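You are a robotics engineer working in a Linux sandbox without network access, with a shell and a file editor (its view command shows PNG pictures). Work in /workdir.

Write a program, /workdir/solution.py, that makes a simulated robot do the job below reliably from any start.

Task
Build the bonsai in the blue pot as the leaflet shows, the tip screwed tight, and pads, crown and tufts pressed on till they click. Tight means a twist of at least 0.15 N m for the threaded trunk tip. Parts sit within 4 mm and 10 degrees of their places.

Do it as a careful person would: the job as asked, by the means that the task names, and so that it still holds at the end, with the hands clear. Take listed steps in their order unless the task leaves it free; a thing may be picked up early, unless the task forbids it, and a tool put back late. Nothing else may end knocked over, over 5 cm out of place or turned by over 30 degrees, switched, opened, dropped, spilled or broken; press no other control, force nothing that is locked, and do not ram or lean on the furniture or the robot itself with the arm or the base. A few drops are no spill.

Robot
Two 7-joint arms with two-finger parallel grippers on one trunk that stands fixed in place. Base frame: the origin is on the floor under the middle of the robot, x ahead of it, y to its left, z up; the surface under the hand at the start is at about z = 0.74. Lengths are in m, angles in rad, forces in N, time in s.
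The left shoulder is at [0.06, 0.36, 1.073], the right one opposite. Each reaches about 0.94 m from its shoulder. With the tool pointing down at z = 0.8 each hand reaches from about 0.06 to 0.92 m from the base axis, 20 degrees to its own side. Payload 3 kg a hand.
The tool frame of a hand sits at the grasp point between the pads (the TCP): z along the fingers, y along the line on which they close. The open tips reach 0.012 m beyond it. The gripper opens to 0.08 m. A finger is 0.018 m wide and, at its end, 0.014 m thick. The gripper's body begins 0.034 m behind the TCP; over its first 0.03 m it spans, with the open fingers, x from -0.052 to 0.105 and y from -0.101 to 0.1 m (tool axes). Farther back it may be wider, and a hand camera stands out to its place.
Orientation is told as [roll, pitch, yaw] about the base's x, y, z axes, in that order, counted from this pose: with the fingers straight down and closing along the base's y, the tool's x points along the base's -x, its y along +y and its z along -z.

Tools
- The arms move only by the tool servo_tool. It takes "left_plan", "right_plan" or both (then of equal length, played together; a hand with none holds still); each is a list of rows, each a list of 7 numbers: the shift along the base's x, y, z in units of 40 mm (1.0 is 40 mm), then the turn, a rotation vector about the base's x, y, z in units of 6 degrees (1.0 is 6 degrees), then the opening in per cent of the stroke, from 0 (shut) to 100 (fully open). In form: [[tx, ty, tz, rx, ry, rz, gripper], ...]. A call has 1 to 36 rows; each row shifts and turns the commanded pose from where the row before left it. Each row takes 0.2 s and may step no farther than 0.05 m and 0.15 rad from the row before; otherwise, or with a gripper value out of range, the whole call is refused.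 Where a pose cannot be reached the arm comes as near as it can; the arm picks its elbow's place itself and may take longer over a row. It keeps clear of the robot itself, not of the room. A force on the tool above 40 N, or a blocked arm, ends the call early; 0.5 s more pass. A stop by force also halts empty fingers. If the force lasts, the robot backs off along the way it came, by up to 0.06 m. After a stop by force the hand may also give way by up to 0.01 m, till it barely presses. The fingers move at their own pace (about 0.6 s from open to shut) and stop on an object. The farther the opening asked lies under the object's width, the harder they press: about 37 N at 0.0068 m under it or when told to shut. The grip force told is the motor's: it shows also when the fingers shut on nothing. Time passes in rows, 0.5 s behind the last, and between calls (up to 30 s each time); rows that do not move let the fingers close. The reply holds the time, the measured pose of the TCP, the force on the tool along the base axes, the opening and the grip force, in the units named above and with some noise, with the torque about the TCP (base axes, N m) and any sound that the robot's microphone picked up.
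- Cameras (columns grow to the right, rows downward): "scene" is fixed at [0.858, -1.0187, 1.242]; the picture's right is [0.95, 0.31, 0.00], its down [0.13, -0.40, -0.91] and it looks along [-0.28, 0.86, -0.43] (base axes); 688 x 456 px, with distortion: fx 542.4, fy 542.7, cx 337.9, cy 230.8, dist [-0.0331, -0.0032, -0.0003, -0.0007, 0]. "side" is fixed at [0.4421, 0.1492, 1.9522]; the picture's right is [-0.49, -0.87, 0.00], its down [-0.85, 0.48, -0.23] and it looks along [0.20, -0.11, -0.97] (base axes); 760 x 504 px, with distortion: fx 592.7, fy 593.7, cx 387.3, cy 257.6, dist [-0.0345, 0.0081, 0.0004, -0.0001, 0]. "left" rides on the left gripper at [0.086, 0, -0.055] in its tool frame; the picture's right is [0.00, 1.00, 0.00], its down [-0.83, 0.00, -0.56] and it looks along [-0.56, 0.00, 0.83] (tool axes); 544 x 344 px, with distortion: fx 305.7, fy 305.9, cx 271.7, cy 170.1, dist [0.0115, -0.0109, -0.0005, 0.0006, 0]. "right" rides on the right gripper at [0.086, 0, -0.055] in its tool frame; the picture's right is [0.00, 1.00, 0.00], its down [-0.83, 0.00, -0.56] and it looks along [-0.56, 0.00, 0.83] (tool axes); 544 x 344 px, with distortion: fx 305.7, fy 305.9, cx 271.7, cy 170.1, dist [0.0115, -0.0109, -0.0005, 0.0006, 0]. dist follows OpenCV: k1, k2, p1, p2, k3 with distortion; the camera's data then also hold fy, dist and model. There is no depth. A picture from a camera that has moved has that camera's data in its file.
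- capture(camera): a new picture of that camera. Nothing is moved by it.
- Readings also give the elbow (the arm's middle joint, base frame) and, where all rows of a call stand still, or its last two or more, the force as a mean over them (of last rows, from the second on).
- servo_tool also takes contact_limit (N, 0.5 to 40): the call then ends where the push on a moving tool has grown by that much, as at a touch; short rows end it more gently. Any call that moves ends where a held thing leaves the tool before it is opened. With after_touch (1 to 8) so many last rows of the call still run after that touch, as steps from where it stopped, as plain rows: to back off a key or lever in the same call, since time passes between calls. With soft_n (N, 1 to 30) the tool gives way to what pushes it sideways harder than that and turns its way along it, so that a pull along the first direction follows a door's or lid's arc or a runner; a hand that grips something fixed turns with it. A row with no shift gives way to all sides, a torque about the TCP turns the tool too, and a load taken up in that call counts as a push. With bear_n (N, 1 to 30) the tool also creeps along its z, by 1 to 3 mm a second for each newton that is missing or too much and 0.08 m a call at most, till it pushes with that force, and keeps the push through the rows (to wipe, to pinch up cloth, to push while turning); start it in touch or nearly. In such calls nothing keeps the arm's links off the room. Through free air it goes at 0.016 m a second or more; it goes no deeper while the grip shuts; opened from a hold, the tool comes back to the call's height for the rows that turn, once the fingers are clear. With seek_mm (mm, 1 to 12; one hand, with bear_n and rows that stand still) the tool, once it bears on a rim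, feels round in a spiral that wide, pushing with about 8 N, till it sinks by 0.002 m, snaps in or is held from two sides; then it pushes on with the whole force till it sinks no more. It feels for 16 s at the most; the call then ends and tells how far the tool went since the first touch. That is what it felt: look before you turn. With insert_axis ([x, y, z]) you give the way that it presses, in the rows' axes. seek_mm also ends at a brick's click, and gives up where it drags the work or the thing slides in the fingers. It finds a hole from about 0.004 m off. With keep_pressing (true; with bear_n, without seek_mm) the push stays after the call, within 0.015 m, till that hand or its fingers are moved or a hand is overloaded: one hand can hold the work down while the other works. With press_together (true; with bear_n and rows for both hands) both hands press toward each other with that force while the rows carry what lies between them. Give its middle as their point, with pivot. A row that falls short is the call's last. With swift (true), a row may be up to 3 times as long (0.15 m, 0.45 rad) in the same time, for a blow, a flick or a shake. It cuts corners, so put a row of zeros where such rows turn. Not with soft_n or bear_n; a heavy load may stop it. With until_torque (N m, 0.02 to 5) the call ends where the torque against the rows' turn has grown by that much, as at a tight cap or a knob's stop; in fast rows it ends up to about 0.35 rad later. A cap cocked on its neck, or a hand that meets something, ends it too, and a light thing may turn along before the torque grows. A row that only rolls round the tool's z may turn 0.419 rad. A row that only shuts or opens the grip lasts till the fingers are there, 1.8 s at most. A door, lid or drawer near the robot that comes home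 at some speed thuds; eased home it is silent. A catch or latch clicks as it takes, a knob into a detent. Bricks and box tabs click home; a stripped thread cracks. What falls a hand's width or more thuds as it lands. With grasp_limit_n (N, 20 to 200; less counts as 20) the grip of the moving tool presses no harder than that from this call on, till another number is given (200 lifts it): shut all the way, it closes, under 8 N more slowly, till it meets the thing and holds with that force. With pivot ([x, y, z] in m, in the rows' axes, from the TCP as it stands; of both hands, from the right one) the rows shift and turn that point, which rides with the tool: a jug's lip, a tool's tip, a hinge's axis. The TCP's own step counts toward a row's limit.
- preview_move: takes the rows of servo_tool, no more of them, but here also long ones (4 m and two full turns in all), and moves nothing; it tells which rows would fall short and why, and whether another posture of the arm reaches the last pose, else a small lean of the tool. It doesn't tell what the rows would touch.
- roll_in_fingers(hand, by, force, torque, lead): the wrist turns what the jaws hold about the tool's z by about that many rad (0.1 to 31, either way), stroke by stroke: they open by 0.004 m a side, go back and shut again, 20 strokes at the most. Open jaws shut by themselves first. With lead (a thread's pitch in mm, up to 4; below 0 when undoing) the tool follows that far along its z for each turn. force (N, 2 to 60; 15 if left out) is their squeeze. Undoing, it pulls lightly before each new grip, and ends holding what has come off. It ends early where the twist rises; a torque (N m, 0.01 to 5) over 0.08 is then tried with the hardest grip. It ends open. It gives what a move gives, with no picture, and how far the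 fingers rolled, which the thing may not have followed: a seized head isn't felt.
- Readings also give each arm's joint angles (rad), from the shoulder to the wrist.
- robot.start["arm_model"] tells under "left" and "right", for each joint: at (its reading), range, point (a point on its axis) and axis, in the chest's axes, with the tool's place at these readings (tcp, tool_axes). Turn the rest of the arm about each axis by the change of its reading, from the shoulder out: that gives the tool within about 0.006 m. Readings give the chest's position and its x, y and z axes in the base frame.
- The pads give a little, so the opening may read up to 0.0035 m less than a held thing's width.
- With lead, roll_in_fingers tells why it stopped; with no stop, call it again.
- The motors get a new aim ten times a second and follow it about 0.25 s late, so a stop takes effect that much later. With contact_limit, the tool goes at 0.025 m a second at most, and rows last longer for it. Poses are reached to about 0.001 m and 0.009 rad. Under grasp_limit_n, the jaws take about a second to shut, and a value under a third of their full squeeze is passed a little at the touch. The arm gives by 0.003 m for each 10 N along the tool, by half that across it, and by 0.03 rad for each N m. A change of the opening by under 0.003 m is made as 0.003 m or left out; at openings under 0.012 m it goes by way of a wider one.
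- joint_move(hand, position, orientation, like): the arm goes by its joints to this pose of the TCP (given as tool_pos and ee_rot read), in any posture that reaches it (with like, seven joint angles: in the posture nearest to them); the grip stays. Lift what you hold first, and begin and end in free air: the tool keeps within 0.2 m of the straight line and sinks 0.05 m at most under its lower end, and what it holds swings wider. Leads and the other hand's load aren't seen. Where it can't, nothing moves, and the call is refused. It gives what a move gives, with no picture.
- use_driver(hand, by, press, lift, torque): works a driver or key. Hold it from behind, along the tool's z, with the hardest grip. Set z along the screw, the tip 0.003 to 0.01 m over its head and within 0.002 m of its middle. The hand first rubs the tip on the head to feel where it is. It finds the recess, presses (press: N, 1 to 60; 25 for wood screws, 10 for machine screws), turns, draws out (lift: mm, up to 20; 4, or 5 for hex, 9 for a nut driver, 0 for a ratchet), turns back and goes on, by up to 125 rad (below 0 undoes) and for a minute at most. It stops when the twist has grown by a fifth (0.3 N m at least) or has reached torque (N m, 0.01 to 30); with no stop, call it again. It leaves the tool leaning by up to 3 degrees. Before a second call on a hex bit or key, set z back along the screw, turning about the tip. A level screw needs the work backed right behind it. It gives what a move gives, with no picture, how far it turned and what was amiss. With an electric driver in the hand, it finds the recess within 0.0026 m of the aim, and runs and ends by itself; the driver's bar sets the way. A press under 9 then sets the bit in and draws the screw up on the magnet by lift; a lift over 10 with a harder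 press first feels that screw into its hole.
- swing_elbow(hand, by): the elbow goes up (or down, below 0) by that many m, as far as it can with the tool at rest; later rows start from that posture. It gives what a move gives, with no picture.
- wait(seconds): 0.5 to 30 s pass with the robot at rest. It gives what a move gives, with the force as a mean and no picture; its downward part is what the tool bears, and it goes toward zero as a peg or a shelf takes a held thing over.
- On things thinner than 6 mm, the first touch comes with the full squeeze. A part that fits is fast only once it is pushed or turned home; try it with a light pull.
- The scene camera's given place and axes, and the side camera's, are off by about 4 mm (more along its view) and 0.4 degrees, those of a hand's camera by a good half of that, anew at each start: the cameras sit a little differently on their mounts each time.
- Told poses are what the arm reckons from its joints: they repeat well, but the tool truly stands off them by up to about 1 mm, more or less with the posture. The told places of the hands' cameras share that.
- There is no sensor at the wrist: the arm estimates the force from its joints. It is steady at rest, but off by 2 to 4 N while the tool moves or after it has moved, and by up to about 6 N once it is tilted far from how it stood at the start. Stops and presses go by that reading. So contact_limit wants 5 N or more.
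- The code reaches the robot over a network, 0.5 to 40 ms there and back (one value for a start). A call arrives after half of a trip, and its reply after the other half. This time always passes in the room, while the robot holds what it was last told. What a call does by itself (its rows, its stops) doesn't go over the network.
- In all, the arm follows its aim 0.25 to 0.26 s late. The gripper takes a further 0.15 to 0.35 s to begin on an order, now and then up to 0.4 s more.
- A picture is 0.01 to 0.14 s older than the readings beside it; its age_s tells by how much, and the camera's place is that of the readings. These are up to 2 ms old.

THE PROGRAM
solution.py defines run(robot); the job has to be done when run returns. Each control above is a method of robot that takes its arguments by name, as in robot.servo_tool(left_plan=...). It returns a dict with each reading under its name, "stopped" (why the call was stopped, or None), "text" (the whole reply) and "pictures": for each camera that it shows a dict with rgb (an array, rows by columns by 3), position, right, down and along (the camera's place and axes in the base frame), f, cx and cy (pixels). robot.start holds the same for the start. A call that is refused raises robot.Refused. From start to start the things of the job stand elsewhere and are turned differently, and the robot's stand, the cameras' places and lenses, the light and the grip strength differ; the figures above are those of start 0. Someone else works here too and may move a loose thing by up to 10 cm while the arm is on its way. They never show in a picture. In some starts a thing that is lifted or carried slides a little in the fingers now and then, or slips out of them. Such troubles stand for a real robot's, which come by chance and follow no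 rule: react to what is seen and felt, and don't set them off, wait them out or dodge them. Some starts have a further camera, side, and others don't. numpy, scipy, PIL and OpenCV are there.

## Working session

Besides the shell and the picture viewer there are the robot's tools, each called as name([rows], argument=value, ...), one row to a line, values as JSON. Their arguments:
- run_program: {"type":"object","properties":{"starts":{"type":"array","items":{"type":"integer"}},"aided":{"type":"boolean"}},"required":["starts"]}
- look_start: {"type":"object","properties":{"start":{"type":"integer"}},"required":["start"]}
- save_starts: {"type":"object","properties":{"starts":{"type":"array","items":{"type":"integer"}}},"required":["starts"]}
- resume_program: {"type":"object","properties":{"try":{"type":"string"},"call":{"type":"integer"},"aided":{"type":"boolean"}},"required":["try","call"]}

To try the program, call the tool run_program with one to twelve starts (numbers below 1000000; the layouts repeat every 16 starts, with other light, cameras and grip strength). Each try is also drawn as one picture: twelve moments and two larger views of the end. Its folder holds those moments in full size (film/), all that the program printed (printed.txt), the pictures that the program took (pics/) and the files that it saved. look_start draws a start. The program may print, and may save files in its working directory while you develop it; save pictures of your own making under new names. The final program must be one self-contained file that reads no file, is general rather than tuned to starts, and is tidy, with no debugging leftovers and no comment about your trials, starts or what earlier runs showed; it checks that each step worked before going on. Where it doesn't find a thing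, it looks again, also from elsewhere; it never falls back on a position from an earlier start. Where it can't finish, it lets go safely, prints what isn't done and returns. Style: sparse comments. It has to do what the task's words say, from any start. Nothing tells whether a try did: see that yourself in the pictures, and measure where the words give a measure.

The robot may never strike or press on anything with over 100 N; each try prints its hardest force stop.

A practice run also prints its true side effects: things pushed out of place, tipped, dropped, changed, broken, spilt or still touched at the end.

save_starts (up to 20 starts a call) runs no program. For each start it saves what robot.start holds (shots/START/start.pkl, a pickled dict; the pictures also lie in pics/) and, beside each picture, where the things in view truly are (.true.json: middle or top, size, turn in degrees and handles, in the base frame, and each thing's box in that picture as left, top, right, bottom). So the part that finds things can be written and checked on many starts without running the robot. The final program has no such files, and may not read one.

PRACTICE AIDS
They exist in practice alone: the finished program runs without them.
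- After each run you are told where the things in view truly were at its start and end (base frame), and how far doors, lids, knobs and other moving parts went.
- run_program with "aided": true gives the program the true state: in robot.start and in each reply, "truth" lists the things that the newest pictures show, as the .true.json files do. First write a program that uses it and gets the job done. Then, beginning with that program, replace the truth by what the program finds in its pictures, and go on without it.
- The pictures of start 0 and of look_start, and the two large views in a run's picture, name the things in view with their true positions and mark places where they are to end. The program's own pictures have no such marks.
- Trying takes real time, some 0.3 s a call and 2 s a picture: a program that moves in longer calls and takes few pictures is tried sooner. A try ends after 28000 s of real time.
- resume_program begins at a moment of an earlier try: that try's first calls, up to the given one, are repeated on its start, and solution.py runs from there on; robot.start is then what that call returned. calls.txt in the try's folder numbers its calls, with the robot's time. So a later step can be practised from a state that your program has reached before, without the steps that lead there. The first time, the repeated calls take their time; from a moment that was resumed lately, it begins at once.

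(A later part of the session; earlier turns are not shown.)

```bash
cd /workdir; cat src/e_*.py src/f_*.py
```

```text
# ---------------------------------------------------------------- one arm with its hand and camera

FAST, SLOW, CREEP = 0.04, 0.005, 0.002  # m a row
TOUCH = 8.0
OPEN = 0.08


class Trouble(Exception):
    """A step went wrong and has to be begun afresh."""


class Hand:
    def __init__(self, robot, name, readings):
        self.robot, self.name, self.readings = robot, name, readings
        chest = pose(np.array(robot.start["chest axes"]).T, robot.start["chest position"])
        self.chain = Chain(robot.start["arm_model"][name], chest)
        self.side = 1 if name == "left" else -1
        self.home, self.off_limits = facing((0.33, self.side * 0.48, 1.08)), np.zeros((0, 4))
        self.mount, self.gain = np.zeros(7), np.ones(3)
        self.aim, self.opening = self.tool, OPEN
        self.part = self.hold = self.seen = None  # what is held, its pose in the tool frame, and as the camera has it
        self.gripped, self.clicked = 0.0, False
        self.camera = inverse(self.tool) @ self.view(robot.start["pictures"][name]).told

    @property
    def tool(self):
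        R = Rotation.from_euler("xyz", self.readings[self.name + "_ee_rot"]).as_matrix()
        return pose(R @ DOWNWARD, self.readings[self.name + "_tool_pos"])

    @property
    def width(self):
        return self.readings[self.name + "_gripper_width"]

    @property
    def joints(self):
        return np.array(self.readings[self.name + "_joint angles"])

    @property
    def lost(self):
        return self.part is not None and self.width < max(self.gripped - 0.009, 0.002)

    def check_load(self):
        if self.lost:
            raise Trouble(f"the {self.part.kind} slipped out")

    def note(self, reply):
        self.readings.update(reply)
        self.clicked |= any(sound in str(reply.get("heard")) for sound in ("snap", "click"))
        if reply["stopped"]:
            self.aim = self.tool
        if self.part is not None and "left the tool" in str(reply["stopped"]):
            self.gripped = np.inf
        return reply

    def play(self, steps, **options):
        rows = [[*map(float, d[:3] / 0.04), *map(float, np.degrees(d[3:]) / 6), float(100 * self.opening / OPEN)]
                for d in steps]
        for first in range(0, len(rows), 36):
            reply = self.note(self.robot.servo_tool(**{self.name + "_plan": rows[first:first + 36]}, **options))
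            if reply["stopped"]:
                break
        return reply

    def follow(self, *legs, **options):
        """Goes straight from pose to pose; each leg is a pose and the length of its rows."""
        lag = difference(self.tool, self.aim)
        at, steps = nudged(self.aim, lag * (0.3 if norm(lag[:3]) < 0.002 else 1)), []
        for T, step in legs:
            d = difference(T, at)
            n = int(max(1, np.ceil(norm(d[:3]) / step), np.ceil(norm(d[3:]) / 0.14)))
            at, steps = T, steps + [d / n] * n
        self.aim = at
        return self.play(steps, **options)

    def go(self, T, step=FAST):
        self.go_through((T, step))

    def go_through(self, *legs):
        stopped = self.follow(*legs)["stopped"]
        self.check_load()
        if stopped:
            raise Trouble(f"the {self.name} arm met something")

    def settle(self, T):
        for _ in range(3):
            self.go(T, 0.015)
            if norm(difference(self.tool, T)[:3]) < 0.0006:
                break

    def feel(self, T):
        """Goes to T slowly, ending at a touch; tells how far it stayed off."""
        way = T[:3, 3] - self.tool[:3, 3]
        near = [(shifted(T, -unit(way) * 0.014), SLOW)] if norm(way) > 0.018 else []
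        self.follow(*near, (T, CREEP), contact_limit=TOUCH)
        return norm(T[:3, 3] - self.tool[:3, 3])

    def rise(self, by, step=0.015):
        self.go(shifted(self.tool, UP * by), step)

    def jaws(self, opening):
        self.opening = min(opening, OPEN)
        self.play([np.zeros(6)])

    def press(self, force, seek=0):
        """Bears straight down, feeling round for a hole if asked."""
        options = {"seek_mm": seek} if seek else {}
        self.play([np.zeros(6)] * (3 if seek else 7), bear_n=force, insert_axis=[0, 0, -1], **options)
        self.aim = self.tool

    def twist(self, torque, squeeze):
        """Grips and turns clockwise a little; tells whether the twist grew to that torque."""
        self.opening = 0.0
        self.play([np.zeros(6)], grasp_limit_n=squeeze)
        reply = self.play([np.r_[0, 0, 0, -0.05 * UP]] * 14, until_torque=torque)
        self.aim = self.tool
        return "torque" in str(reply["stopped"])

    def turn_wrist(self, angle):
        """Turns the last joint to that reading."""
        by, axis = angle - self.joints[6], self.chain.forward(self.joints[None])[1][0, 6]
        rows = int(abs(by) / 0.14) + 1
        self.play([np.r_[0, 0, 0, axis * by / rows]] * rows)
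        self.aim = self.tool

    def view(self, picture):
        return View(picture, self.mount, self.gain, self.tool, self.width, self.part and (self.part.kind, self.hold))

    def look(self):
        return self.view(self.robot.capture(camera=self.name)["pictures"][self.name])

    def parked_balls(self):
        """The parked hand and forearm as an obstacle to the other arm."""
        body = balls_at(apply(self.home, [[0.02, y, z] for y in (-0.06, 0.06) for z in (-0.04, -0.12)]), 0.09)
        return np.vstack([body, self.chain.links(self.chain.solve(self.home[None])[0], 0.1)[0]])

    def rate(self, tools, width, balls, floor, top):
        """The cost of coming down on each pose from `top` above it: tight room, strained joints and crossing over count."""
        room, slack = np.full((2, len(tools)), 1.0)
        balls = np.vstack([balls, self.off_limits + [0, 0, 0, 0.03]])
        alive = np.flatnonzero((hand_height(tools, width) > floor + 0.0012) & self.chain.within_reach(tools))
        for rise in (0, top, *np.arange(0.012, top, 0.018)):
            poses = pose(None, UP * rise) @ tools[alive]
            room[alive] = np.minimum(room[alive], hand_gap(poses, width, balls) + 0.002 * (rise == 0))
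            alive, poses = alive[room[alive] > 0.0028], poses[room[alive] > 0.0028]
            if len(alive) and rise in (0, top):
                postures, spare = self.chain.solve(poses)
                slack[alive] = np.minimum(slack[alive], spare)
                room[alive] = np.minimum(room[alive], self.arm_gap(postures, balls, floor, 0.15))
                alive = alive[(room[alive] > 0.0028) & (slack[alive] > 0.1)]
        cost = np.full(len(tools), np.inf)
        cost[alive] = (0.8 * ramp(room, 0.008, 0.003) + 0.1 * ramp(room, 0.03, 0) + 0.7 * ramp(slack, 0.5, 0.1)
                       + ramp(-self.side * tools[:, 1, 3], 0.05, 0.4))[alive]
        return cost

    def clears(self, tool, balls, floor):
        tools = np.array([tool, shifted(tool, UP * 0.02)])
        width = self.opening or self.width
        return hand_height(tools, width)[0] > floor and hand_gap(tools, width, balls).min() > -0.0005

    def fingertips(self):
        """Balls just beyond the ends of the fingers."""
        return balls_at(apply(self.tool, [[0, s * (self.width / 2 + 0.007), 0.012] for s in (-1, 1)]) - UP * 0.003, 0.004)

    def arm_gap(self, postures, balls, floor, swivel):
        links = self.chain.links(postures, swivel)
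        return np.minimum(ball_gap(links, balls[balls[:, 2] > floor + 0.03]), links[..., 2].min(1) - floor - 0.09) - 0.005

    def travel(self, goal, balls, floor):
        """Goes up, across by the joints and down, no higher than it takes to keep clear."""
        best, width, balls = None, max(self.width, self.opening), np.vstack([balls, self.off_limits])
        for height in floor + np.arange(0.06, 0.45, 0.03):
            ends = np.array([shifted(T, UP * max(0, height - T[2, 3])) for T in (self.tool, goal)])
            first, last = self.chain.solve(ends[:1], self.joints)[0], self.chain.solve(ends[1:])[0]
            postures = first + np.linspace(0, 1, int(np.abs(last - first).max() / 0.03) + 3)[:, None] * (last - first)
            tools = self.chain.forward(postures)[0]
            room = np.min([hand_gap(tools, width, balls), hand_height(tools, width) - floor,
                           self.arm_gap(postures, balls, floor, 0.3)], 0)
            if self.part is not None:
                load = np.array([placed(T @ self.hold, BALLS[self.part.kind]) for T in tools])
                room = np.minimum(room, np.minimum(ball_gap(load, balls), load[..., 2].min(1) - floor - 0.02))
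            along = np.linalg.norm(tools[:, None, :3, 3] - ends[:, :3, 3], axis=-1).min(1)
            turned = np.minimum(*(np.abs(postures - q).max(1) for q in (first, last)))
            spare = (room - np.minimum(0.002 + 0.5 * along + 0.05 * turned, 0.022)).min()
            if best is None or spare > best[0]:
                best = spare, tools
            if spare > 0:
                break
        spare, tools = best
        if spare < -0.015:
            raise Trouble(f"no clear way for the {self.name} arm")
        self.run_through(tools, goal)

    def raise_elbow(self):
        """Brings the elbow back up where the arm has drifted from the posture that its plans assume."""
        planned = self.chain.forward(self.chain.solve(self.tool[None])[0])[2][0, 3]
        for _ in range(3):
            off = planned - self.readings[self.name + "_elbow"]
            if norm(off) > 0.035 and off[2] > 0.003:
                self.note(self.robot.swing_elbow(hand=self.name, by=0.15))

    def run_through(self, tools, goal):
        way = [tools[0]]
        for T, after in zip(tools[1:], tools[2:]):
            d = difference(after, way[-1])
            if norm(d[:3]) > FAST or norm(d[3:]) > 0.14:
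                way.append(T)
        self.go_through((way[0], 0.03), *((T, FAST) for T in way + [tools[-1]]))
        self.raise_elbow()
        if norm(difference(self.tool, goal)[:3]) > 0.002:
            self.go(goal, 0.025)
        miss = difference(self.tool, goal)
        if norm(miss[:3]) > 0.006 or norm(miss[3:]) > 0.05:
            raise Trouble(f"the {self.name} arm fell short")


# ---------------------------------------------------------------- finding things on the table

CELL = 0.0025
TABLE_HEIGHT, BOARD_HEIGHT = 0.74, 0.009
TIP_LEAN = np.radians(112)  # the tip rests on its taper


class Grid:
    """A patch of the table seen from above."""

    def __init__(self, low, high):
        self.low = np.array(low, float)
        self.xy = np.stack(np.meshgrid(*(np.arange(a, b, CELL) for a, b in zip(low, high)), indexing="ij"), -1)

    def at(self, z):
        return np.dstack([self.xy, np.full(self.xy.shape[:2], z)])

    def fuse(self, views, hidden, z, *names):
        """The named colours at height z, averaged over the views; near, steep views count most."""
        points = self.at(z)
        total, weights = np.zeros((len(names), *points.shape[:2])), np.full(points.shape[:2], 1e-6)
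        for view, mask in zip(views, hidden):
            uv, way = view.project(points), view.camera[:3, 3] - points
            weight = view.inside(uv) * (1 - view.sample(uv, np.float32(mask)))
            weight = weight * (0.3 * way[..., 2] / (way ** 2).sum(-1)) ** 3
            for layer, name in zip(total, names):
                layer += weight * view.sample(uv, view.layer(name))
            weights += weight
        return total / weights

    def peaks(self, score, least, apart):
        """The cells of a score's peaks, the highest first."""
        score, found = score.copy(), []
        while score.max() > least and len(found) < 16:
            best = np.unravel_index(score.argmax(), score.shape)
            found.append(best)
            score[np.linalg.norm(self.xy - self.xy[best], axis=-1) < apart] = 0
        return found


def disc_mean(image, radius):
    n = int(radius / CELL) + 1
    kernel = ramp(np.hypot(*np.mgrid[-n:n + 1, -n:n + 1]), radius / CELL + 0.5, radius / CELL - 0.5)
    return cv2.filter2D(image, -1, kernel / kernel.sum())


def largest_patch(mask):
    _, labels, stats, _ = cv2.connectedComponentsWithStats(np.uint8(mask))
    return labels == 1 + stats[1:, cv2.CC_STAT_AREA].argmax() if mask.any() else mask


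def table_colour(views):
    points = Grid((0.45, -0.45), (0.85, 0.45)).at(TABLE_HEIGHT)
    pixels = np.vstack([view.sample(uv)[view.inside(uv)] for view in views for uv in [view.project(points)]])
    pixels = pixels[(pixels.mean(1) > 0.8 * np.median(pixels.mean(1))) & (pixels[:, 2] > 0.6 * pixels[:, 0])]
    return np.median(pixels[pixels.max(1) <= max(250, np.percentile(pixels.max(1), 15))], axis=0)


def find_table(views, hidden):
    """The table top's least and greatest x and y."""
    grid = Grid((0.1, -0.95), (1.05, 0.95))
    top = largest_patch(disc_mean(grid.fuse(views, hidden, TABLE_HEIGHT, "table")[0], 0.005) > 0.5)
    rows, columns = (np.flatnonzero(top.sum(axis) > 0.25 * top.sum(axis).max()) for axis in (1, 0))
    return grid.xy[rows[0], columns[0]], grid.xy[rows[-1], columns[-1]]


def find_board(grid, views, hidden):
    """The outline of the wooden board, or None."""
    patch = largest_patch(disc_mean(grid.fuse(views, hidden, TABLE_HEIGHT + BOARD_HEIGHT, "board")[0], 0.005) > 0.5)
    if patch.sum() * CELL ** 2 < 0.015:
        return None
    return cv2.boxPoints(cv2.minAreaRect(np.float32(grid.xy[patch] / MM))) * MM


def find_leaflet(views, rng):
    """The corners of the leaning leaflet, from features matched between pictures, or None."""
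    sift, points = cv2.SIFT_create(), [np.zeros((0, 3))]
    features = [sift.detectAndCompute(cv2.resize(np.uint8(v.rgb[..., 1]), None, fx=2, fy=2), None) for v in views]
    for (a, (keys_a, looks_a)), (b, (keys_b, looks_b)) in combinations(zip(views, features), 2):
        if min(len(keys_a), len(keys_b)) < 2:
            continue
        matches = [m for m, n in cv2.BFMatcher().knnMatch(looks_a, looks_b, k=2) if m.distance < 0.8 * n.distance]
        if not matches:
            continue
        ray_a = a.rays(np.array([keys_a[m.queryIdx].pt for m in matches]) / 2 - 0.25)
        ray_b = b.rays(np.array([keys_b[m.trainIdx].pt for m in matches]) / 2 - 0.25)
        base, normal = b.camera[:3, 3] - a.camera[:3, 3], np.cross(ray_a, ray_b)
        depth = (np.cross(base, ray_b) * normal).sum(1) / ((normal ** 2).sum(1) + 1e-9)
        good = (np.abs(unit(normal) @ base) < 0.004) & (np.linalg.norm(normal, axis=1) > 0.15) & (depth > 0.1)
        points.append((a.camera[:3, 3] + ray_a * depth[:, None])[good])
    points = np.vstack(points)
    points = points[(np.abs(points[:, 2] - TABLE_HEIGHT - 0.16) < 0.14) & (np.abs(points[:, 0] - 0.9) < 0.35)]
    best = []
    for _ in range(600 if len(points) > 20 else 0):
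        p = rng.choice(points, 3, replace=False)
        normal = unit(np.cross(p[1] - p[0], p[2] - p[0]))
        if 0.3 < abs(normal[2]) < 0.8:
            best = max(best, points[np.abs((points - p[0]) @ normal) < 0.005], key=len)
    if len(best) < 20:
        return None
    middle = best.mean(0)
    normal = np.linalg.svd(best - middle, full_matrices=False)[2][2]
    across = unit(np.cross(UP, normal))
    upward = np.cross(normal, across)
    low, high = np.percentile((best - middle) @ across, [1, 99])
    margin = max(0.02, (LEAFLET_WIDTH - high + low) / 2 + 0.005)
    foot = middle - upward * (middle[2] - TABLE_HEIGHT) / upward[2]
    return np.array([foot + across * side + upward * up for side in (low - margin, high + margin) for up in (0, 0.32)])


def find_pot(grid, views, hidden):
    """The pot's rough pose from its blue rim round green moss, up to half a turn, or None."""
    rim, moss = np.float32(grid.fuse(views, hidden, TABLE_HEIGHT + RIM_TOP * MM, "rim", "leaf"))
    rim, n = disc_mean(rim, 0.004), int(0.13 / CELL)
    offsets = np.dstack(np.mgrid[-n:n + 1, -n:n + 1]) * CELL
    best = 0.55, None
    for yaw in np.radians(np.arange(0, 180, 3)):
        edge = (np.abs(offsets @ yawed(yaw)[:2, :2]) - np.array(POT_HALF) * MM + 0.003).max(-1)
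        score = sum(cv2.filter2D(image, -1, kernel / kernel.sum(), borderType=cv2.BORDER_CONSTANT) for image, kernel in
                    ((rim, np.abs(edge) < 0.003), (moss, np.abs(edge + 0.015) < 0.008)))
        if score.max() > best[0]:
            place = grid.xy[np.unravel_index(score.argmax(), score.shape)]
            best = score.max(), pose(yawed(yaw), [*place, TABLE_HEIGHT])
    return best[1]


def best_views(views, hidden, point, count=3):
    """The nearest, steepest views that show the point, with their masks."""
    around = point + ring(0, 0, 0, 0.02, 6)

    def merit(pair):
        view, mask = pair
        uv, way = view.project(around), view.camera[:3, 3] - point
        return np.mean(view.inside(uv) * (1 - view.sample(uv, np.float32(mask)))) ** 3 * way[2] / (way @ way)

    return tuple(map(list, zip(*sorted(zip(views, hidden), key=merit, reverse=True)[:count])))


def doubt(across, height, tilt, yaw):
    return np.array([across, across, height, tilt, tilt, yaw])


def fit_best(model, starts, views, hidden, spread, reaches=(5, 3, 2)):
    return max((fit_pose(model, T, views, spread, reaches, hidden=hidden) for T in starts), key=Fit.share)


def section_starts(name, disc, views, hidden, floor):
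    """The likeliest poses of a section whose disc is at that point, by how well its twigs lie on bark."""
    _, top, _, twigs = SECTIONS[name]
    middle = np.array([*top[:2], SECTION_HEIGHT]) * MM
    spine = np.vstack([twig_line(nodes)[0][2:] for nodes in twigs]) * MM - middle
    leans = [np.zeros(3), *ring(0, 0, 0, 0.17, 6), *ring(0, 0, 0, 0.34, 10)]
    turns = np.array([yawed(yaw) @ turn(lean) for yaw in np.radians(np.arange(0, 360, 4)) for lean in leans])
    points = disc + spine @ turns.transpose(0, 2, 1)
    score = -20 * np.maximum(floor - points[..., 2].min(1), 0) + turns[:, 2, 2]
    for view, mask in zip(views, hidden):
        uv = view.project(points)
        seen = view.inside(uv) * (1 - view.sample(uv, np.float32(mask)))
        lines = cv2.GaussianBlur(view.layer("bark"), (0, 0), 1) - cv2.GaussianBlur(view.layer("bark"), (0, 0), 8)
        score += 1.5 * (seen * (view.sample(uv, lines) - 0.05)).mean(1)
    return [pose(R, disc - R @ middle) for R in turns[np.argsort(-score)[:3]]]


def grounded(kind, T, floor):
    return shifted(T, UP * (floor - apply(T, MODELS[kind].points)[:, 2].min()))


def middle_of(kind):
    return UP * PROFILES[kind][-1][0] * 0.45 * MM


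def resting(kind, xy, floor, tilt=0.0, yaw=0.0):
    """The pose of a round part with its middle over xy."""
    R = yawed(yaw) @ turn([0, tilt, 0])
    return grounded(kind, pose(R, np.r_[xy, 0] - R @ middle_of(kind)), floor)


def postures(kind):
    """The tilts and yaws in which a round part can lie."""
    side = [(TIP_LEAN if kind == "tip" else np.pi / 2, yaw) for yaw in np.radians(np.arange(0, 360, 30))]
    return [(0, 0), *side] + [(np.pi, 0)] * (kind in LEAFY)


def underside_seen(kind, T, views, hidden):
    """From -1 to 1: whether the pictures show the smooth underside with its dark socket where this pose has it."""
    radius, votes = PROFILES[kind][0][1], []
    smooth = apply(T, np.vstack([ring(0, 0, 0, r, 24) for r in np.linspace(6, 0.8 * radius, 4)]) * MM)
    socket = apply(T, np.vstack([ring(0, 0, 0, r, 12) for r in (0, 1.5, 3)]) * MM)
    for view, mask in zip(views, hidden):
        uv = view.project(smooth)
        if unit(T[:3, 3] - view.camera[:3, 3]) @ T[:3, 2] > 0.35 and view.inside(uv).all() and not view.sample(
                uv, np.uint8(mask)).any():
            low, middle, high = np.percentile(view.sample(uv).sum(-1), [15, 50, 85])
            votes.append(high - low < 0.2 * middle and view.sample(view.project(socket)).sum(-1).min() < 0.75 * middle)
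    return 2 * np.mean(votes) - 1 if votes else 0.0


def fit_posture(kind, middles, views, hidden):
    """The best fit of a round part that may lie any way up, with its middle near one of these points."""
    fits = []
    for middle, (tilt, yaw) in product(middles, postures(kind)):
        R = yawed(yaw) @ turn([0, tilt, 0])
        fit = fit_pose(MODELS[kind], pose(R, middle - R @ middle_of(kind)), views, doubt(0.006, 0.006, 0.06, 0.2),
                       (12, 9, 6, 4, 3), hidden)
        merit = fit.seen.sum() / (len(fit.seen) + 20) + 0.04 * (tilt == 0)
        fits.append((merit + 0.3 * underside_seen(kind, fit.T, views, hidden) if kind in LEAFY else merit, fit))
    return max(fits, key=lambda pair: pair[0])[1]


class Part:
    """A loose part; it is not `sure` where it may have tumbled, and `perched` where it lies on the pot."""

    def __init__(self, kind, T, sure=True, perched=False):
        self.kind, self.T, self.sure, self.perched = kind, T, sure, perched

    @property
    def astray(self):
        """Whether it has to be put on the table the right way up before it can be built in."""
        return self.perched or self.kind not in (*SECTIONS, "tip") and tilt_of(self.T) > 0.25

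    @property
    def next_tilt(self):
        """How to lay it down: the tip as it lay, a tumbled part so that it rocks onto its foot or first its side."""
        tilt = tilt_of(self.T)
        if self.kind == "tip":
            return TIP_LEAN * (tilt > 1.2)
        return 0.0 if tilt < 0.8 else np.radians(20 if tilt < 2.1 else 103)


def find_parts(grid, views, hidden, floor_at, wanted, known=()):
    """The loose parts of the wanted kinds; the known ones help to tell the rocks apart."""
    floor = floor_at(grid.low)
    leaf, lime, tuft, stone, bark, *ground = grid.fuse(views, hidden, floor + 0.014,
                                                       "leaf", "lime", "tuft", "stone", "bark", "table", "board")
    tuft = tuft * (disc_mean(np.maximum(*ground), 0.035) > 0.25)

    def fit_at(cell, kind, ways=((0, 0),), spread=doubt(0.004, 0.0005, 0.01, 0.001)):
        xy = grid.xy[cell]
        return fit_best(MODELS[kind], [resting(kind, xy, floor_at(xy), *way) for way in ways],
                        *best_views(views, hidden, np.r_[xy, floor]), spread, (6, 5, 3, 2))

    blobs = [("crown" if disc_mean(lime, 0.018)[cell] > 0.55 else "pad", cell)
             for cell in grid.peaks(disc_mean(leaf, 0.022), 0.4, 0.04)]
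    blobs += [("tuft", cell) for cell in grid.peaks(disc_mean(tuft, 0.012) - disc_mean(tuft, 0.035), 0.35, 0.025)]
    parts = []
    for kind, cell in blobs:
        if fit_at(cell, kind).share() > 0.85:
            parts.append(Part(kind, resting(kind, grid.xy[cell], floor_at(grid.xy[cell]))))
        elif (fit := fit_at(cell, kind, postures(kind))).share() > 0.55:
            parts.append(Part(kind, fit.T, sure=False))

    names = [name for name in SECTIONS if name in wanted]
    for name, colour in zip(names, grid.fuse(views, hidden, floor + 0.03, *names)):
        score = disc_mean(colour, SECTIONS[name][2] * MM) * ramp(disc_mean(bark, 0.03), 0.02, 0.1)
        fits = []
        for cell in grid.peaks(score - disc_mean(colour, 0.03), 0.15, 0.03)[:3]:
            disc = np.r_[grid.xy[cell], floor_at(grid.xy[cell]) + SECTION_HEIGHT * MM]
            near = best_views(views, hidden, disc)
            starts = section_starts(name, disc, *near, floor)
            fits.append(fit_best(MODELS[name], starts, *near, doubt(0.005, 0.005, 0.2, 0.1)))
        parts += [Part(name, fit.T) for fit in sorted(fits, key=Fit.share)[-1:] if fit.share() > 0.45]

    def unclaimed(colour, radius, least):
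        taken = np.vstack([[9, 9, 9, 0]] + [placed(part.T, BALLS[part.kind]) for part in parts])
        cells = grid.peaks(disc_mean(colour, radius) - disc_mean(colour, 0.035), least, 0.025)
        return [cell for cell in cells if np.linalg.norm(taken[:, :2] - grid.xy[cell], axis=1).min() > 0.007]

    if "tip" in wanted:
        fits = [fit_at(cell, "tip", postures("tip"), doubt(0.004, 0.002, 0.1, 0.3))
                for cell in unclaimed(bark, 0.011, 0.25)[:4]]
        parts += [Part("tip", grounded("tip", fit.T, floor_at(fit.T[:2, 3])))
                  for fit in sorted(fits, key=Fit.share)[-1:] if fit.share() > 0.45]

    rocks, cells = [kind for kind in HOLLOWS if kind in wanted], unclaimed(stone, 0.009, 0.25)[:6]
    if rocks and cells:
        fits = [[fit_at(cell, kind) for kind in rocks] for cell in cells]
        radii = np.sqrt([disc_mean(stone, 0.022)[cell] for cell in cells]) * 23
        merit = np.array([[fit.share() for fit in row] for row in fits]) - 2 * np.abs(
            np.log(radii[:, None] / [HOLLOWS[kind][2] for kind in rocks]))
        merit += [[any(part.kind == kind and norm(part.T[:2, 3] - grid.xy[cell]) < 0.01 for part in known)
                   for kind in rocks] for cell in cells]
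        parts += [Part(rocks[k], fits[i][k].T) for i, k in zip(*linear_sum_assignment(-merit)) if merit[i, k] > 0]
    return parts
```

```bash
cd /workdir; cat src/g_*.py src/h_*.py
```

```text
# ---------------------------------------------------------------- what is known of the bench

STAGE = (0.5, 0.0)  # where both hands reach


class Bench:
    def __init__(self):
        self.floor, self.pot = TABLE_HEIGHT, None
        self.table = self.leaflet = self.board = None
        self.fixtures = self.reserved = self.snags = np.zeros((0, 4))
        self.loose, self.built = [], []

    def on_board(self, xy, margin=0.0):
        return self.board is not None and cv2.pointPolygonTest(
            np.float32(self.board), tuple(map(float, xy)), True) > -margin

    def floor_at(self, xy):
        return self.floor + BOARD_HEIGHT * self.on_board(xy)

    def parts(self, kind):
        """The loose parts of a kind, the nearest to the pot first."""
        return sorted((part for part in self.loose if part.kind == kind), key=self.distance)

    def count(self):
        return Counter(part.kind for part in self.loose)

    def distance(self, part):
        return norm(part.T[:2, 3] - self.pot[:2, 3])

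    def balls(self, without=(), built=None, pot=None):
        """All obstacles but the given loose parts; `built` and `pot` look ahead to a later state."""
        pot = self.pot if pot is None else pot
        parts = [placed(part.T, BALLS[part.kind]) for part in self.loose if part not in without]
        if pot is not None:
            parts += [placed(pot @ step.seat, BALLS[step.kind]) for step in built or self.built]
            parts.append(placed(pot, POT_BALLS))
        return np.vstack([self.fixtures, self.snags, *parts])

    def swept(self, goal):
        """The room that the pot takes on its way to the goal."""
        way = difference(goal, self.pot)
        return np.vstack([placed(nudged(self.pot, way * t), POT_BALLS[POT_BALLS[:, 2] < MOSS * MM + 0.001])
                          for t in np.linspace(0, 1, int(norm(way[:3]) / 0.02) + 3)])

    def in_way(self, balls):
        return [part for part in self.loose if ball_gap([placed(part.T, BALLS[part.kind])], balls)[0] < 0.005]

    def pot_spots(self, around, radii):
        """Poses round about to which the pot can slide; first those with little in the way, and toward the robot."""
        spots = []
        for radius, way, yaw in product(radii, np.radians([0, 30, -30, 60, -60, 90, -90]), np.radians([0, 20, -20])):
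            T = nudged(around, np.r_[-radius * yawed(way)[:, 0], UP * yaw])
            swept = self.swept(T)
            outline = swept[(swept[:, 2] < self.floor + 0.02)]
            if not any(self.on_board(p[:2], 0.002) for p in outline[::2]) and ball_gap([outline], self.fixtures)[0] > -0.002:
                spots.append((len(self.in_way(swept)) + abs(way) + abs(yaw) + 20 * radius, T))
        return [T for _, T in sorted(spots, key=lambda spot: spot[0])]

    def pot_model(self, only=None):
        """The pot with all that is built, or `only` one step's part in its own frame; the rest just hides things."""
        stack = sum(step.kind in SECTIONS for step in self.built)
        pieces = tray_pieces()
        if not any(step.kind == "tip" for step in self.built):
            pieces += rod_pieces(min(STUMP_TOP + SECTION_PITCH * stack, ROD_TOP - 1))
        if only:
            pieces = [(BLANK, points) for _, points in pieces]
        for step in self.built:
            shown = step is only if only else step.kind in SECTIONS
            swell = 1 if shown or step.kind in SECTIONS else 1.08
            pieces += [(material if shown else BLANK, apply(step.seat, points * swell * MM) / MM)
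                       for material, points in part_pieces(step.kind)]
        frame = inverse(only.seat) if only else np.eye(4)
        return Model([(material, apply(frame, points * MM) / MM) for material, points in pieces])

    def tree_bodies(self):
        return [body for step in self.built for body in MODELS[step.kind].bodies(self.pot @ step.seat)]

    def pot_bodies(self):
        x, y = POT_HALF
        return [apply(self.pot, box(-x, x, -y, y, 0, RIM_TOP) * MM), *self.pot_model().bodies(self.pot)]

    def masks(self, views, bodies=()):
        """For each view, the mask of the hand, the leaflet and the given bodies."""
        if self.leaflet is not None:
            bodies = [*bodies, np.vstack([self.leaflet, self.leaflet * [1, 1, 0] + UP * self.floor])]
        return [view.mask(bodies) for view in views]

    def map_fixtures(self, views):
        leaflet = find_leaflet(views, np.random.default_rng(0))
        self.leaflet = self.leaflet if leaflet is None else leaflet
        hidden = self.masks(views)
        self.table = find_table(views, hidden)
        self.board = find_board(Grid(*self.table), views, hidden)
        self.map_obstacles()

    def map_obstacles(self):
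        balls = [np.zeros((0, 4))]
        if self.leaflet is not None:
            sides = [spaced(self.leaflet[i:i + 2], 0.014) for i in (0, 2)]
            lines = [*zip(*sides), *((p, [*p[:2], self.floor]) for side in sides for p in side)]
            behind = unit((self.leaflet[1] - self.leaflet[0]) * [1, 1, 0]) * 0.006
            balls += [balls_at(spaced(line, 0.014) + behind, 0.008) for line in lines]
        if self.board is not None:
            corners = np.c_[self.board, np.full(4, self.floor + BOARD_HEIGHT - 0.003)]
            balls.append(balls_at(spaced([*corners, corners[0]], 0.006), 0.0035))
            balls += [balls_at(spaced([p, p + corners[3] - corners[0]], 0.013), 0.003) for p in spaced(corners[:2], 0.013)]
            yaw = (heading(corners[1] - corners[0]) + np.pi / 4) % (np.pi / 2) - np.pi / 4
            balls.append(placed(pose(yawed(yaw), corners.mean(0) + UP * 0.003), board_balls()))
        self.fixtures = np.vstack(balls)

    def find_pot(self, views):
        hidden = self.masks(views)
        rough = find_pot(Grid(*self.table), views, hidden)
        starts = [] if rough is None else [shifted(rough, UP * (self.floor - rough[2, 3])) @ pose(yawed(flip))
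                                           for flip in (0, np.pi)]
        fits = []
        for T in starts + [self.pot] * (self.pot is not None):
            near, masks = best_views(views, hidden, T[:3, 3], 4)
            fits.append(fit_pose(self.pot_model(), T, near, doubt(0.006, 0.001, 0.002, 0.06), (8, 6, 4, 3), masks))
        fits = [fit for fit in fits if fit.share(RIM) > 0.3]
        if fits:
            self.pot = max(fits, key=lambda fit: fit.share(IN_MOSS, STEEL, BARK, DISC)).T
        return bool(fits)

    def find_parts(self, views, wanted):
        """Finds the parts on the table; one that turns up anew may have tumbled."""
        low, high = self.table
        hidden = self.masks(views, self.pot_bodies())
        known, self.loose = [part for part in self.loose if not part.perched], []
        for new in find_parts(Grid(low - 0.005, high - 0.01), views, hidden, self.floor_at, wanted, known):
            part = next((old for old in known if old.kind == new.kind and old not in self.loose
                         and norm(old.T[:2, 3] - new.T[:2, 3]) < 0.025), None)
            if part is None:
                part, new.sure = new, new.sure and not (known or self.built)
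            part.T = new.T
            self.loose.append(part)

    def find_perched(self, kind, views):
        """The best fit of a part that may have fallen onto the pot or the tree."""
        bodies = self.tree_bodies() + [body for part in self.loose for body in MODELS[part.kind].bodies(part.T)]
        hidden = self.masks(views, bodies)
        top = max([MOSS * MM] + [step.place[2, 3] + 0.03 for step in self.built]) + 0.04
        cells = np.mgrid[-0.14:0.14:0.005, -0.11:0.13:0.005, MOSS * MM:top:0.005]
        points = apply(self.pot, cells.reshape(3, cells.shape[1], -1).T)
        colour = "stone" if kind in HOLLOWS else {"crown": "lime", "tip": "bark"}.get(kind, kind)
        radius, score = GRIPS[kind][1] * MM / 2, 0
        for view, mask in zip(views, hidden):
            size = radius * view.focal[0] / norm(view.camera[:3, 3] - points.mean((0, 1)))
            layer = np.where(mask, 0, view.layer(colour) - 0.3).astype(np.float32)
            uv = view.project(points)
            score += view.inside(uv) * view.sample(uv, cv2.GaussianBlur(layer, (0, 0), size / 2))
        middles = []
        for _ in range(4):
            middles.append(points.reshape(-1, 3)[score.argmax()])
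            score[np.linalg.norm(points - middles[-1], axis=-1) < 0.02] = -np.inf
        if kind in SECTIONS:
            starts = [T for disc in middles for T in section_starts(kind, disc, views, hidden, self.floor)]
            return fit_best(MODELS[kind], starts, views, hidden, doubt(0.005, 0.005, 0.3, 0.1), (10, 7, 5, 3, 2))
        return fit_posture(kind, middles, views, hidden)

    def free_spots(self, part, tilt, near=STAGE):
        """Roomy poses with that tilt on the bare table."""
        grid = Grid(*self.table)
        last = np.array(grid.xy.shape[:2]) - 1
        free = np.pad(np.ones(last - 1, np.uint8), 1)
        cells = np.int32(np.clip((np.vstack([self.balls([part]), self.reserved])[:, :2] - grid.low) / CELL, 0, last))
        free[cells[:, 0], cells[:, 1]] = 0
        room = cv2.distanceTransform(free, cv2.DIST_L2, 5) * CELL
        places = grid.xy[::6, ::6].reshape(-1, 2)
        under_tree = ramp(np.linalg.norm(places - apply(self.pot, np.r_[ROD, 0] * MM)[:2], axis=1), 0.24, 0.16)
        spots = []
        for yaw in np.arange(12) * np.pi / 6:
            T = grounded(part.kind, pose(yawed(yaw) @ turn([0, tilt, 0])), self.floor)
            points = apply(T, MODELS[part.kind].points[::5])
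            cells = np.int32(np.clip((places[:, None] + points[:, :2] - grid.low) / CELL, 0, last))
            least = room[cells[..., 0], cells[..., 1]].min(1)
            merit = np.minimum(least, 0.05) - 0.1 * (np.linalg.norm(places - near, axis=1) + under_tree)
            merit[least < 0.02] = -np.inf
            for _ in range(4):
                if np.isfinite(merit.max()):
                    place = places[merit.argmax()]
                    spots += [shifted(T, [*place, 0]) @ pose(yawed(spin)) for spin in (0, np.pi)[:1 + (tilt > 0)]]
                    merit[np.linalg.norm(places - place, axis=1) < 0.06] = -np.inf
        return np.reshape(spots, (-1, 4, 4))


# ---------------------------------------------------------------- choosing how to carry a part

# the height on a part's axis at which the pads close, and its width there, in mm
GRIPS = {"large rock": (19, 36), "medium rock": (15, 28.5), "small rock": (13, 22.5), "tuft": (9, 28), "pad": (9, 51.5),
         "crown": (11, 57.5), "tip": (9, 26.5), "red": (14, 41), "yellow": (14, 37.5), "blue": (14, 35),
         "white": (14, 32), "orange": (14, 29.5)}
COLLAR_WIDTH, ROD_WIDTH = 0.013, 0.009
PLAY_TO_PICK, PLAY_TO_LEAVE = 0.009, 0.005
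HIGH, LOW = 0.11, 0.045  # heights to look from
LEANS = (0, -15, 15, -28, 28, -41)
YAWS = np.array([pose(yawed(yaw)) for yaw in np.radians(np.arange(0, 360, 10))])


def grip_point(kind):
    height = GRIPS[kind][0]
    foot, top = np.array(SECTIONS[kind][:2])[:, :2] if kind in SECTIONS else np.zeros((2, 2))
    return np.r_[foot + (top - foot) * height / SECTION_HEIGHT, height] * MM


class Hold:
    """A part's pose in the tool frame, its width there, and how far above its seat the hand has to let it go."""

    def __init__(self, cost, T, width, drop=0.0):
        self.cost, self.T, self.width, self.drop = cost, T, width, drop


def holds_at(point, width, turns, leans, touches):
    """Holds of a point; `touches` are where it meets the pads, as the tool's x and z in mm."""
    for lean, (x, z), (cost, R) in product(leans, touches, turns):
        R = turn([0, np.radians(lean), 0]) @ DOWNWARD @ R
        yield Hold(cost + abs(lean) / 90 + (abs(x) + z - 2.5) / 12, pose(R, np.array([x, 0, z]) * MM - R @ point), width)


def round_holds(kind, rough):
    leans = [0, *(s * lean for lean in (8, 15, 22, 29, 36, 43, 49, 55, *range(65, 146, 10), 130, 140) for s in (-1, 1))]
    turns = [(0.0, np.eye(3))] + [(1.0, turn([roll, 0, 0])) for roll in (-0.2, 0.2) if rough]
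    return holds_at(grip_point(kind), GRIPS[kind][1] * MM, turns, leans, [(0, 2.5), (0, 5), (0, 7.5), (-4, 8), (4, 8)])


def askew_holds():
    """Holds of the lying tip at any turn of the hand, even end to end."""
    for T in YAWS:
        R = T[:3, :3] @ turn([0, TIP_LEAN, 0])
        middle, span = UP * 0.013, MODELS["tip"].points @ R[1]
        middle = middle + R[1] * ((span.min() + span.max()) / 2 - middle @ R[1])
        yield from holds_at(middle, np.ptp(span), [(0.6 + 2 * abs(R[1, 2]), R)], (*LEANS, -35, -47),
                            [(0, 2.5), (0, 5), (0, 8)])


def section_holds(kind, rough):
    # a slanted trunk tips in jaws that close along its slant
    slants = np.abs(YAWS[:, 1, :2] @ np.subtract(*SECTIONS[kind][:2])[:2])
    turns = [(0.1 * slant + (slant > 1.8), T[:3, :3]) for slant, T in zip(slants, YAWS) if rough or slant < 1.8]
    groups = [(holds_at(grip_point(kind), GRIPS[kind][1] * MM, turns, LEANS, [(0, 2.5), (0, 5), (0, 8), (0, 11)]),
               twig_balls(kind))]
    for nodes in SECTIONS[kind][3] if rough else ():
        collar = np.r_[nodes[-1][:2], PEG_FOOT - 1.5] * MM
        groups.append((holds_at(collar, COLLAR_WIDTH, [(1.5, T[:3, :3]) for T in YAWS], LEANS, [(0, 7)]), BALLS[kind]))
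    for group, body in groups:
        for hold in group:
            tools = np.array([shifted(inverse(hold.T), UP * rise) for rise in (0, 0.012, 0.03)])
            if hand_gap(tools, hold.width + PLAY_TO_PICK, body).min() > 0.0025:
                yield hold


def drop_of(hold, entry):
    """How far a section is above its seat when the rod through it comes near the hand."""
    depths = np.arange(0.03, entry, 0.003)
    tools = np.array([shifted(inverse(hold.T), -UP * depth) for depth in depths]).reshape(-1, 4, 4)
    blocked = depths[hand_gap(tools, OPEN, balls_at([0, 0, 0], 0.0055)) < 0.002]
    return entry - blocked[0] + 0.003 if len(blocked) else 0.0


@cache
def holds(kind, entry=None):
    """The ways to hold a part for a seat with that entry, or else just to move it aside; the best first."""
    options = list((section_holds if kind in SECTIONS else round_holds)(kind, entry is None))
    options += askew_holds() if kind == "tip" and entry is None else []
    for hold in options if entry and kind in SECTIONS else ():
        hold.drop = drop_of(hold, entry)
        hold.cost += hold.drop / 0.05
    return sorted(options, key=lambda hold: hold.cost)


def pot_holds():
    turns = [(0.2 * (k % 2), yawed(k * np.pi / 2)) for k in range(4)]
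    options = holds_at(np.r_[ROD, ROD_TOP - 11] * MM, ROD_WIDTH, turns, (0, -15, 15, -28), [(0, 2.5)])
    return sorted(options, key=lambda hold: hold.cost)


def equivalents(kind, T):
    """The poses that a part cannot be told from."""
    if kind in SECTIONS:
        return T[None]
    spins = YAWS if tilt_of(T) < 0.5 else np.vstack([YAWS, YAWS @ pose(yawed(np.radians(5)))])
    return pose(yawed(heading(T[:3, 2])) @ turn([0, tilt_of(T), 0]), T[:3, 3]) @ spins


class Visit:
    """Poses of a part, at one of which the hand is to take or leave it among these obstacles."""

    def __init__(self, poses, balls, floor, play=PLAY_TO_PICK, entry=0.0):
        self.poses, self.balls, self.floor, self.play, self.entry = poses, balls, floor, play, entry

    def costs(self, hand, hold):
        tools = pose(None, UP * hold.drop * (self.entry > 0)) @ self.poses @ inverse(hold.T)
        return hand.rate(tools, hold.width + self.play, self.balls, self.floor, HIGH + max(self.entry - hold.drop, 0))


class Plan:
    """A hand, its hold, and the part's poses at the first and the last visit."""

    def __init__(self, cost, hand, hold, poses):
        self.cost, self.hand, self.hold, self.start, self.goal = cost, hand, hold, poses[0], poses[-1]


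def plan_carry(hands, options, *visits, enough=0.0):
    """The cheapest hand and hold that serve all the visits (or any that cost less than `enough`), or None."""
    best, least = None, np.inf
    for hold, hand in product(options, hands):
        if hold.cost > least - 0.1 or least < enough:
            break
        total, poses = hold.cost, []
        for visit in visits:
            costs = visit.costs(hand, hold)
            total += costs.min()
            poses.append(visit.poses[costs.argmin()])
            if total >= least:
                break
        else:
            best, least = Plan(total, hand, hold, poses), total
    return best
```

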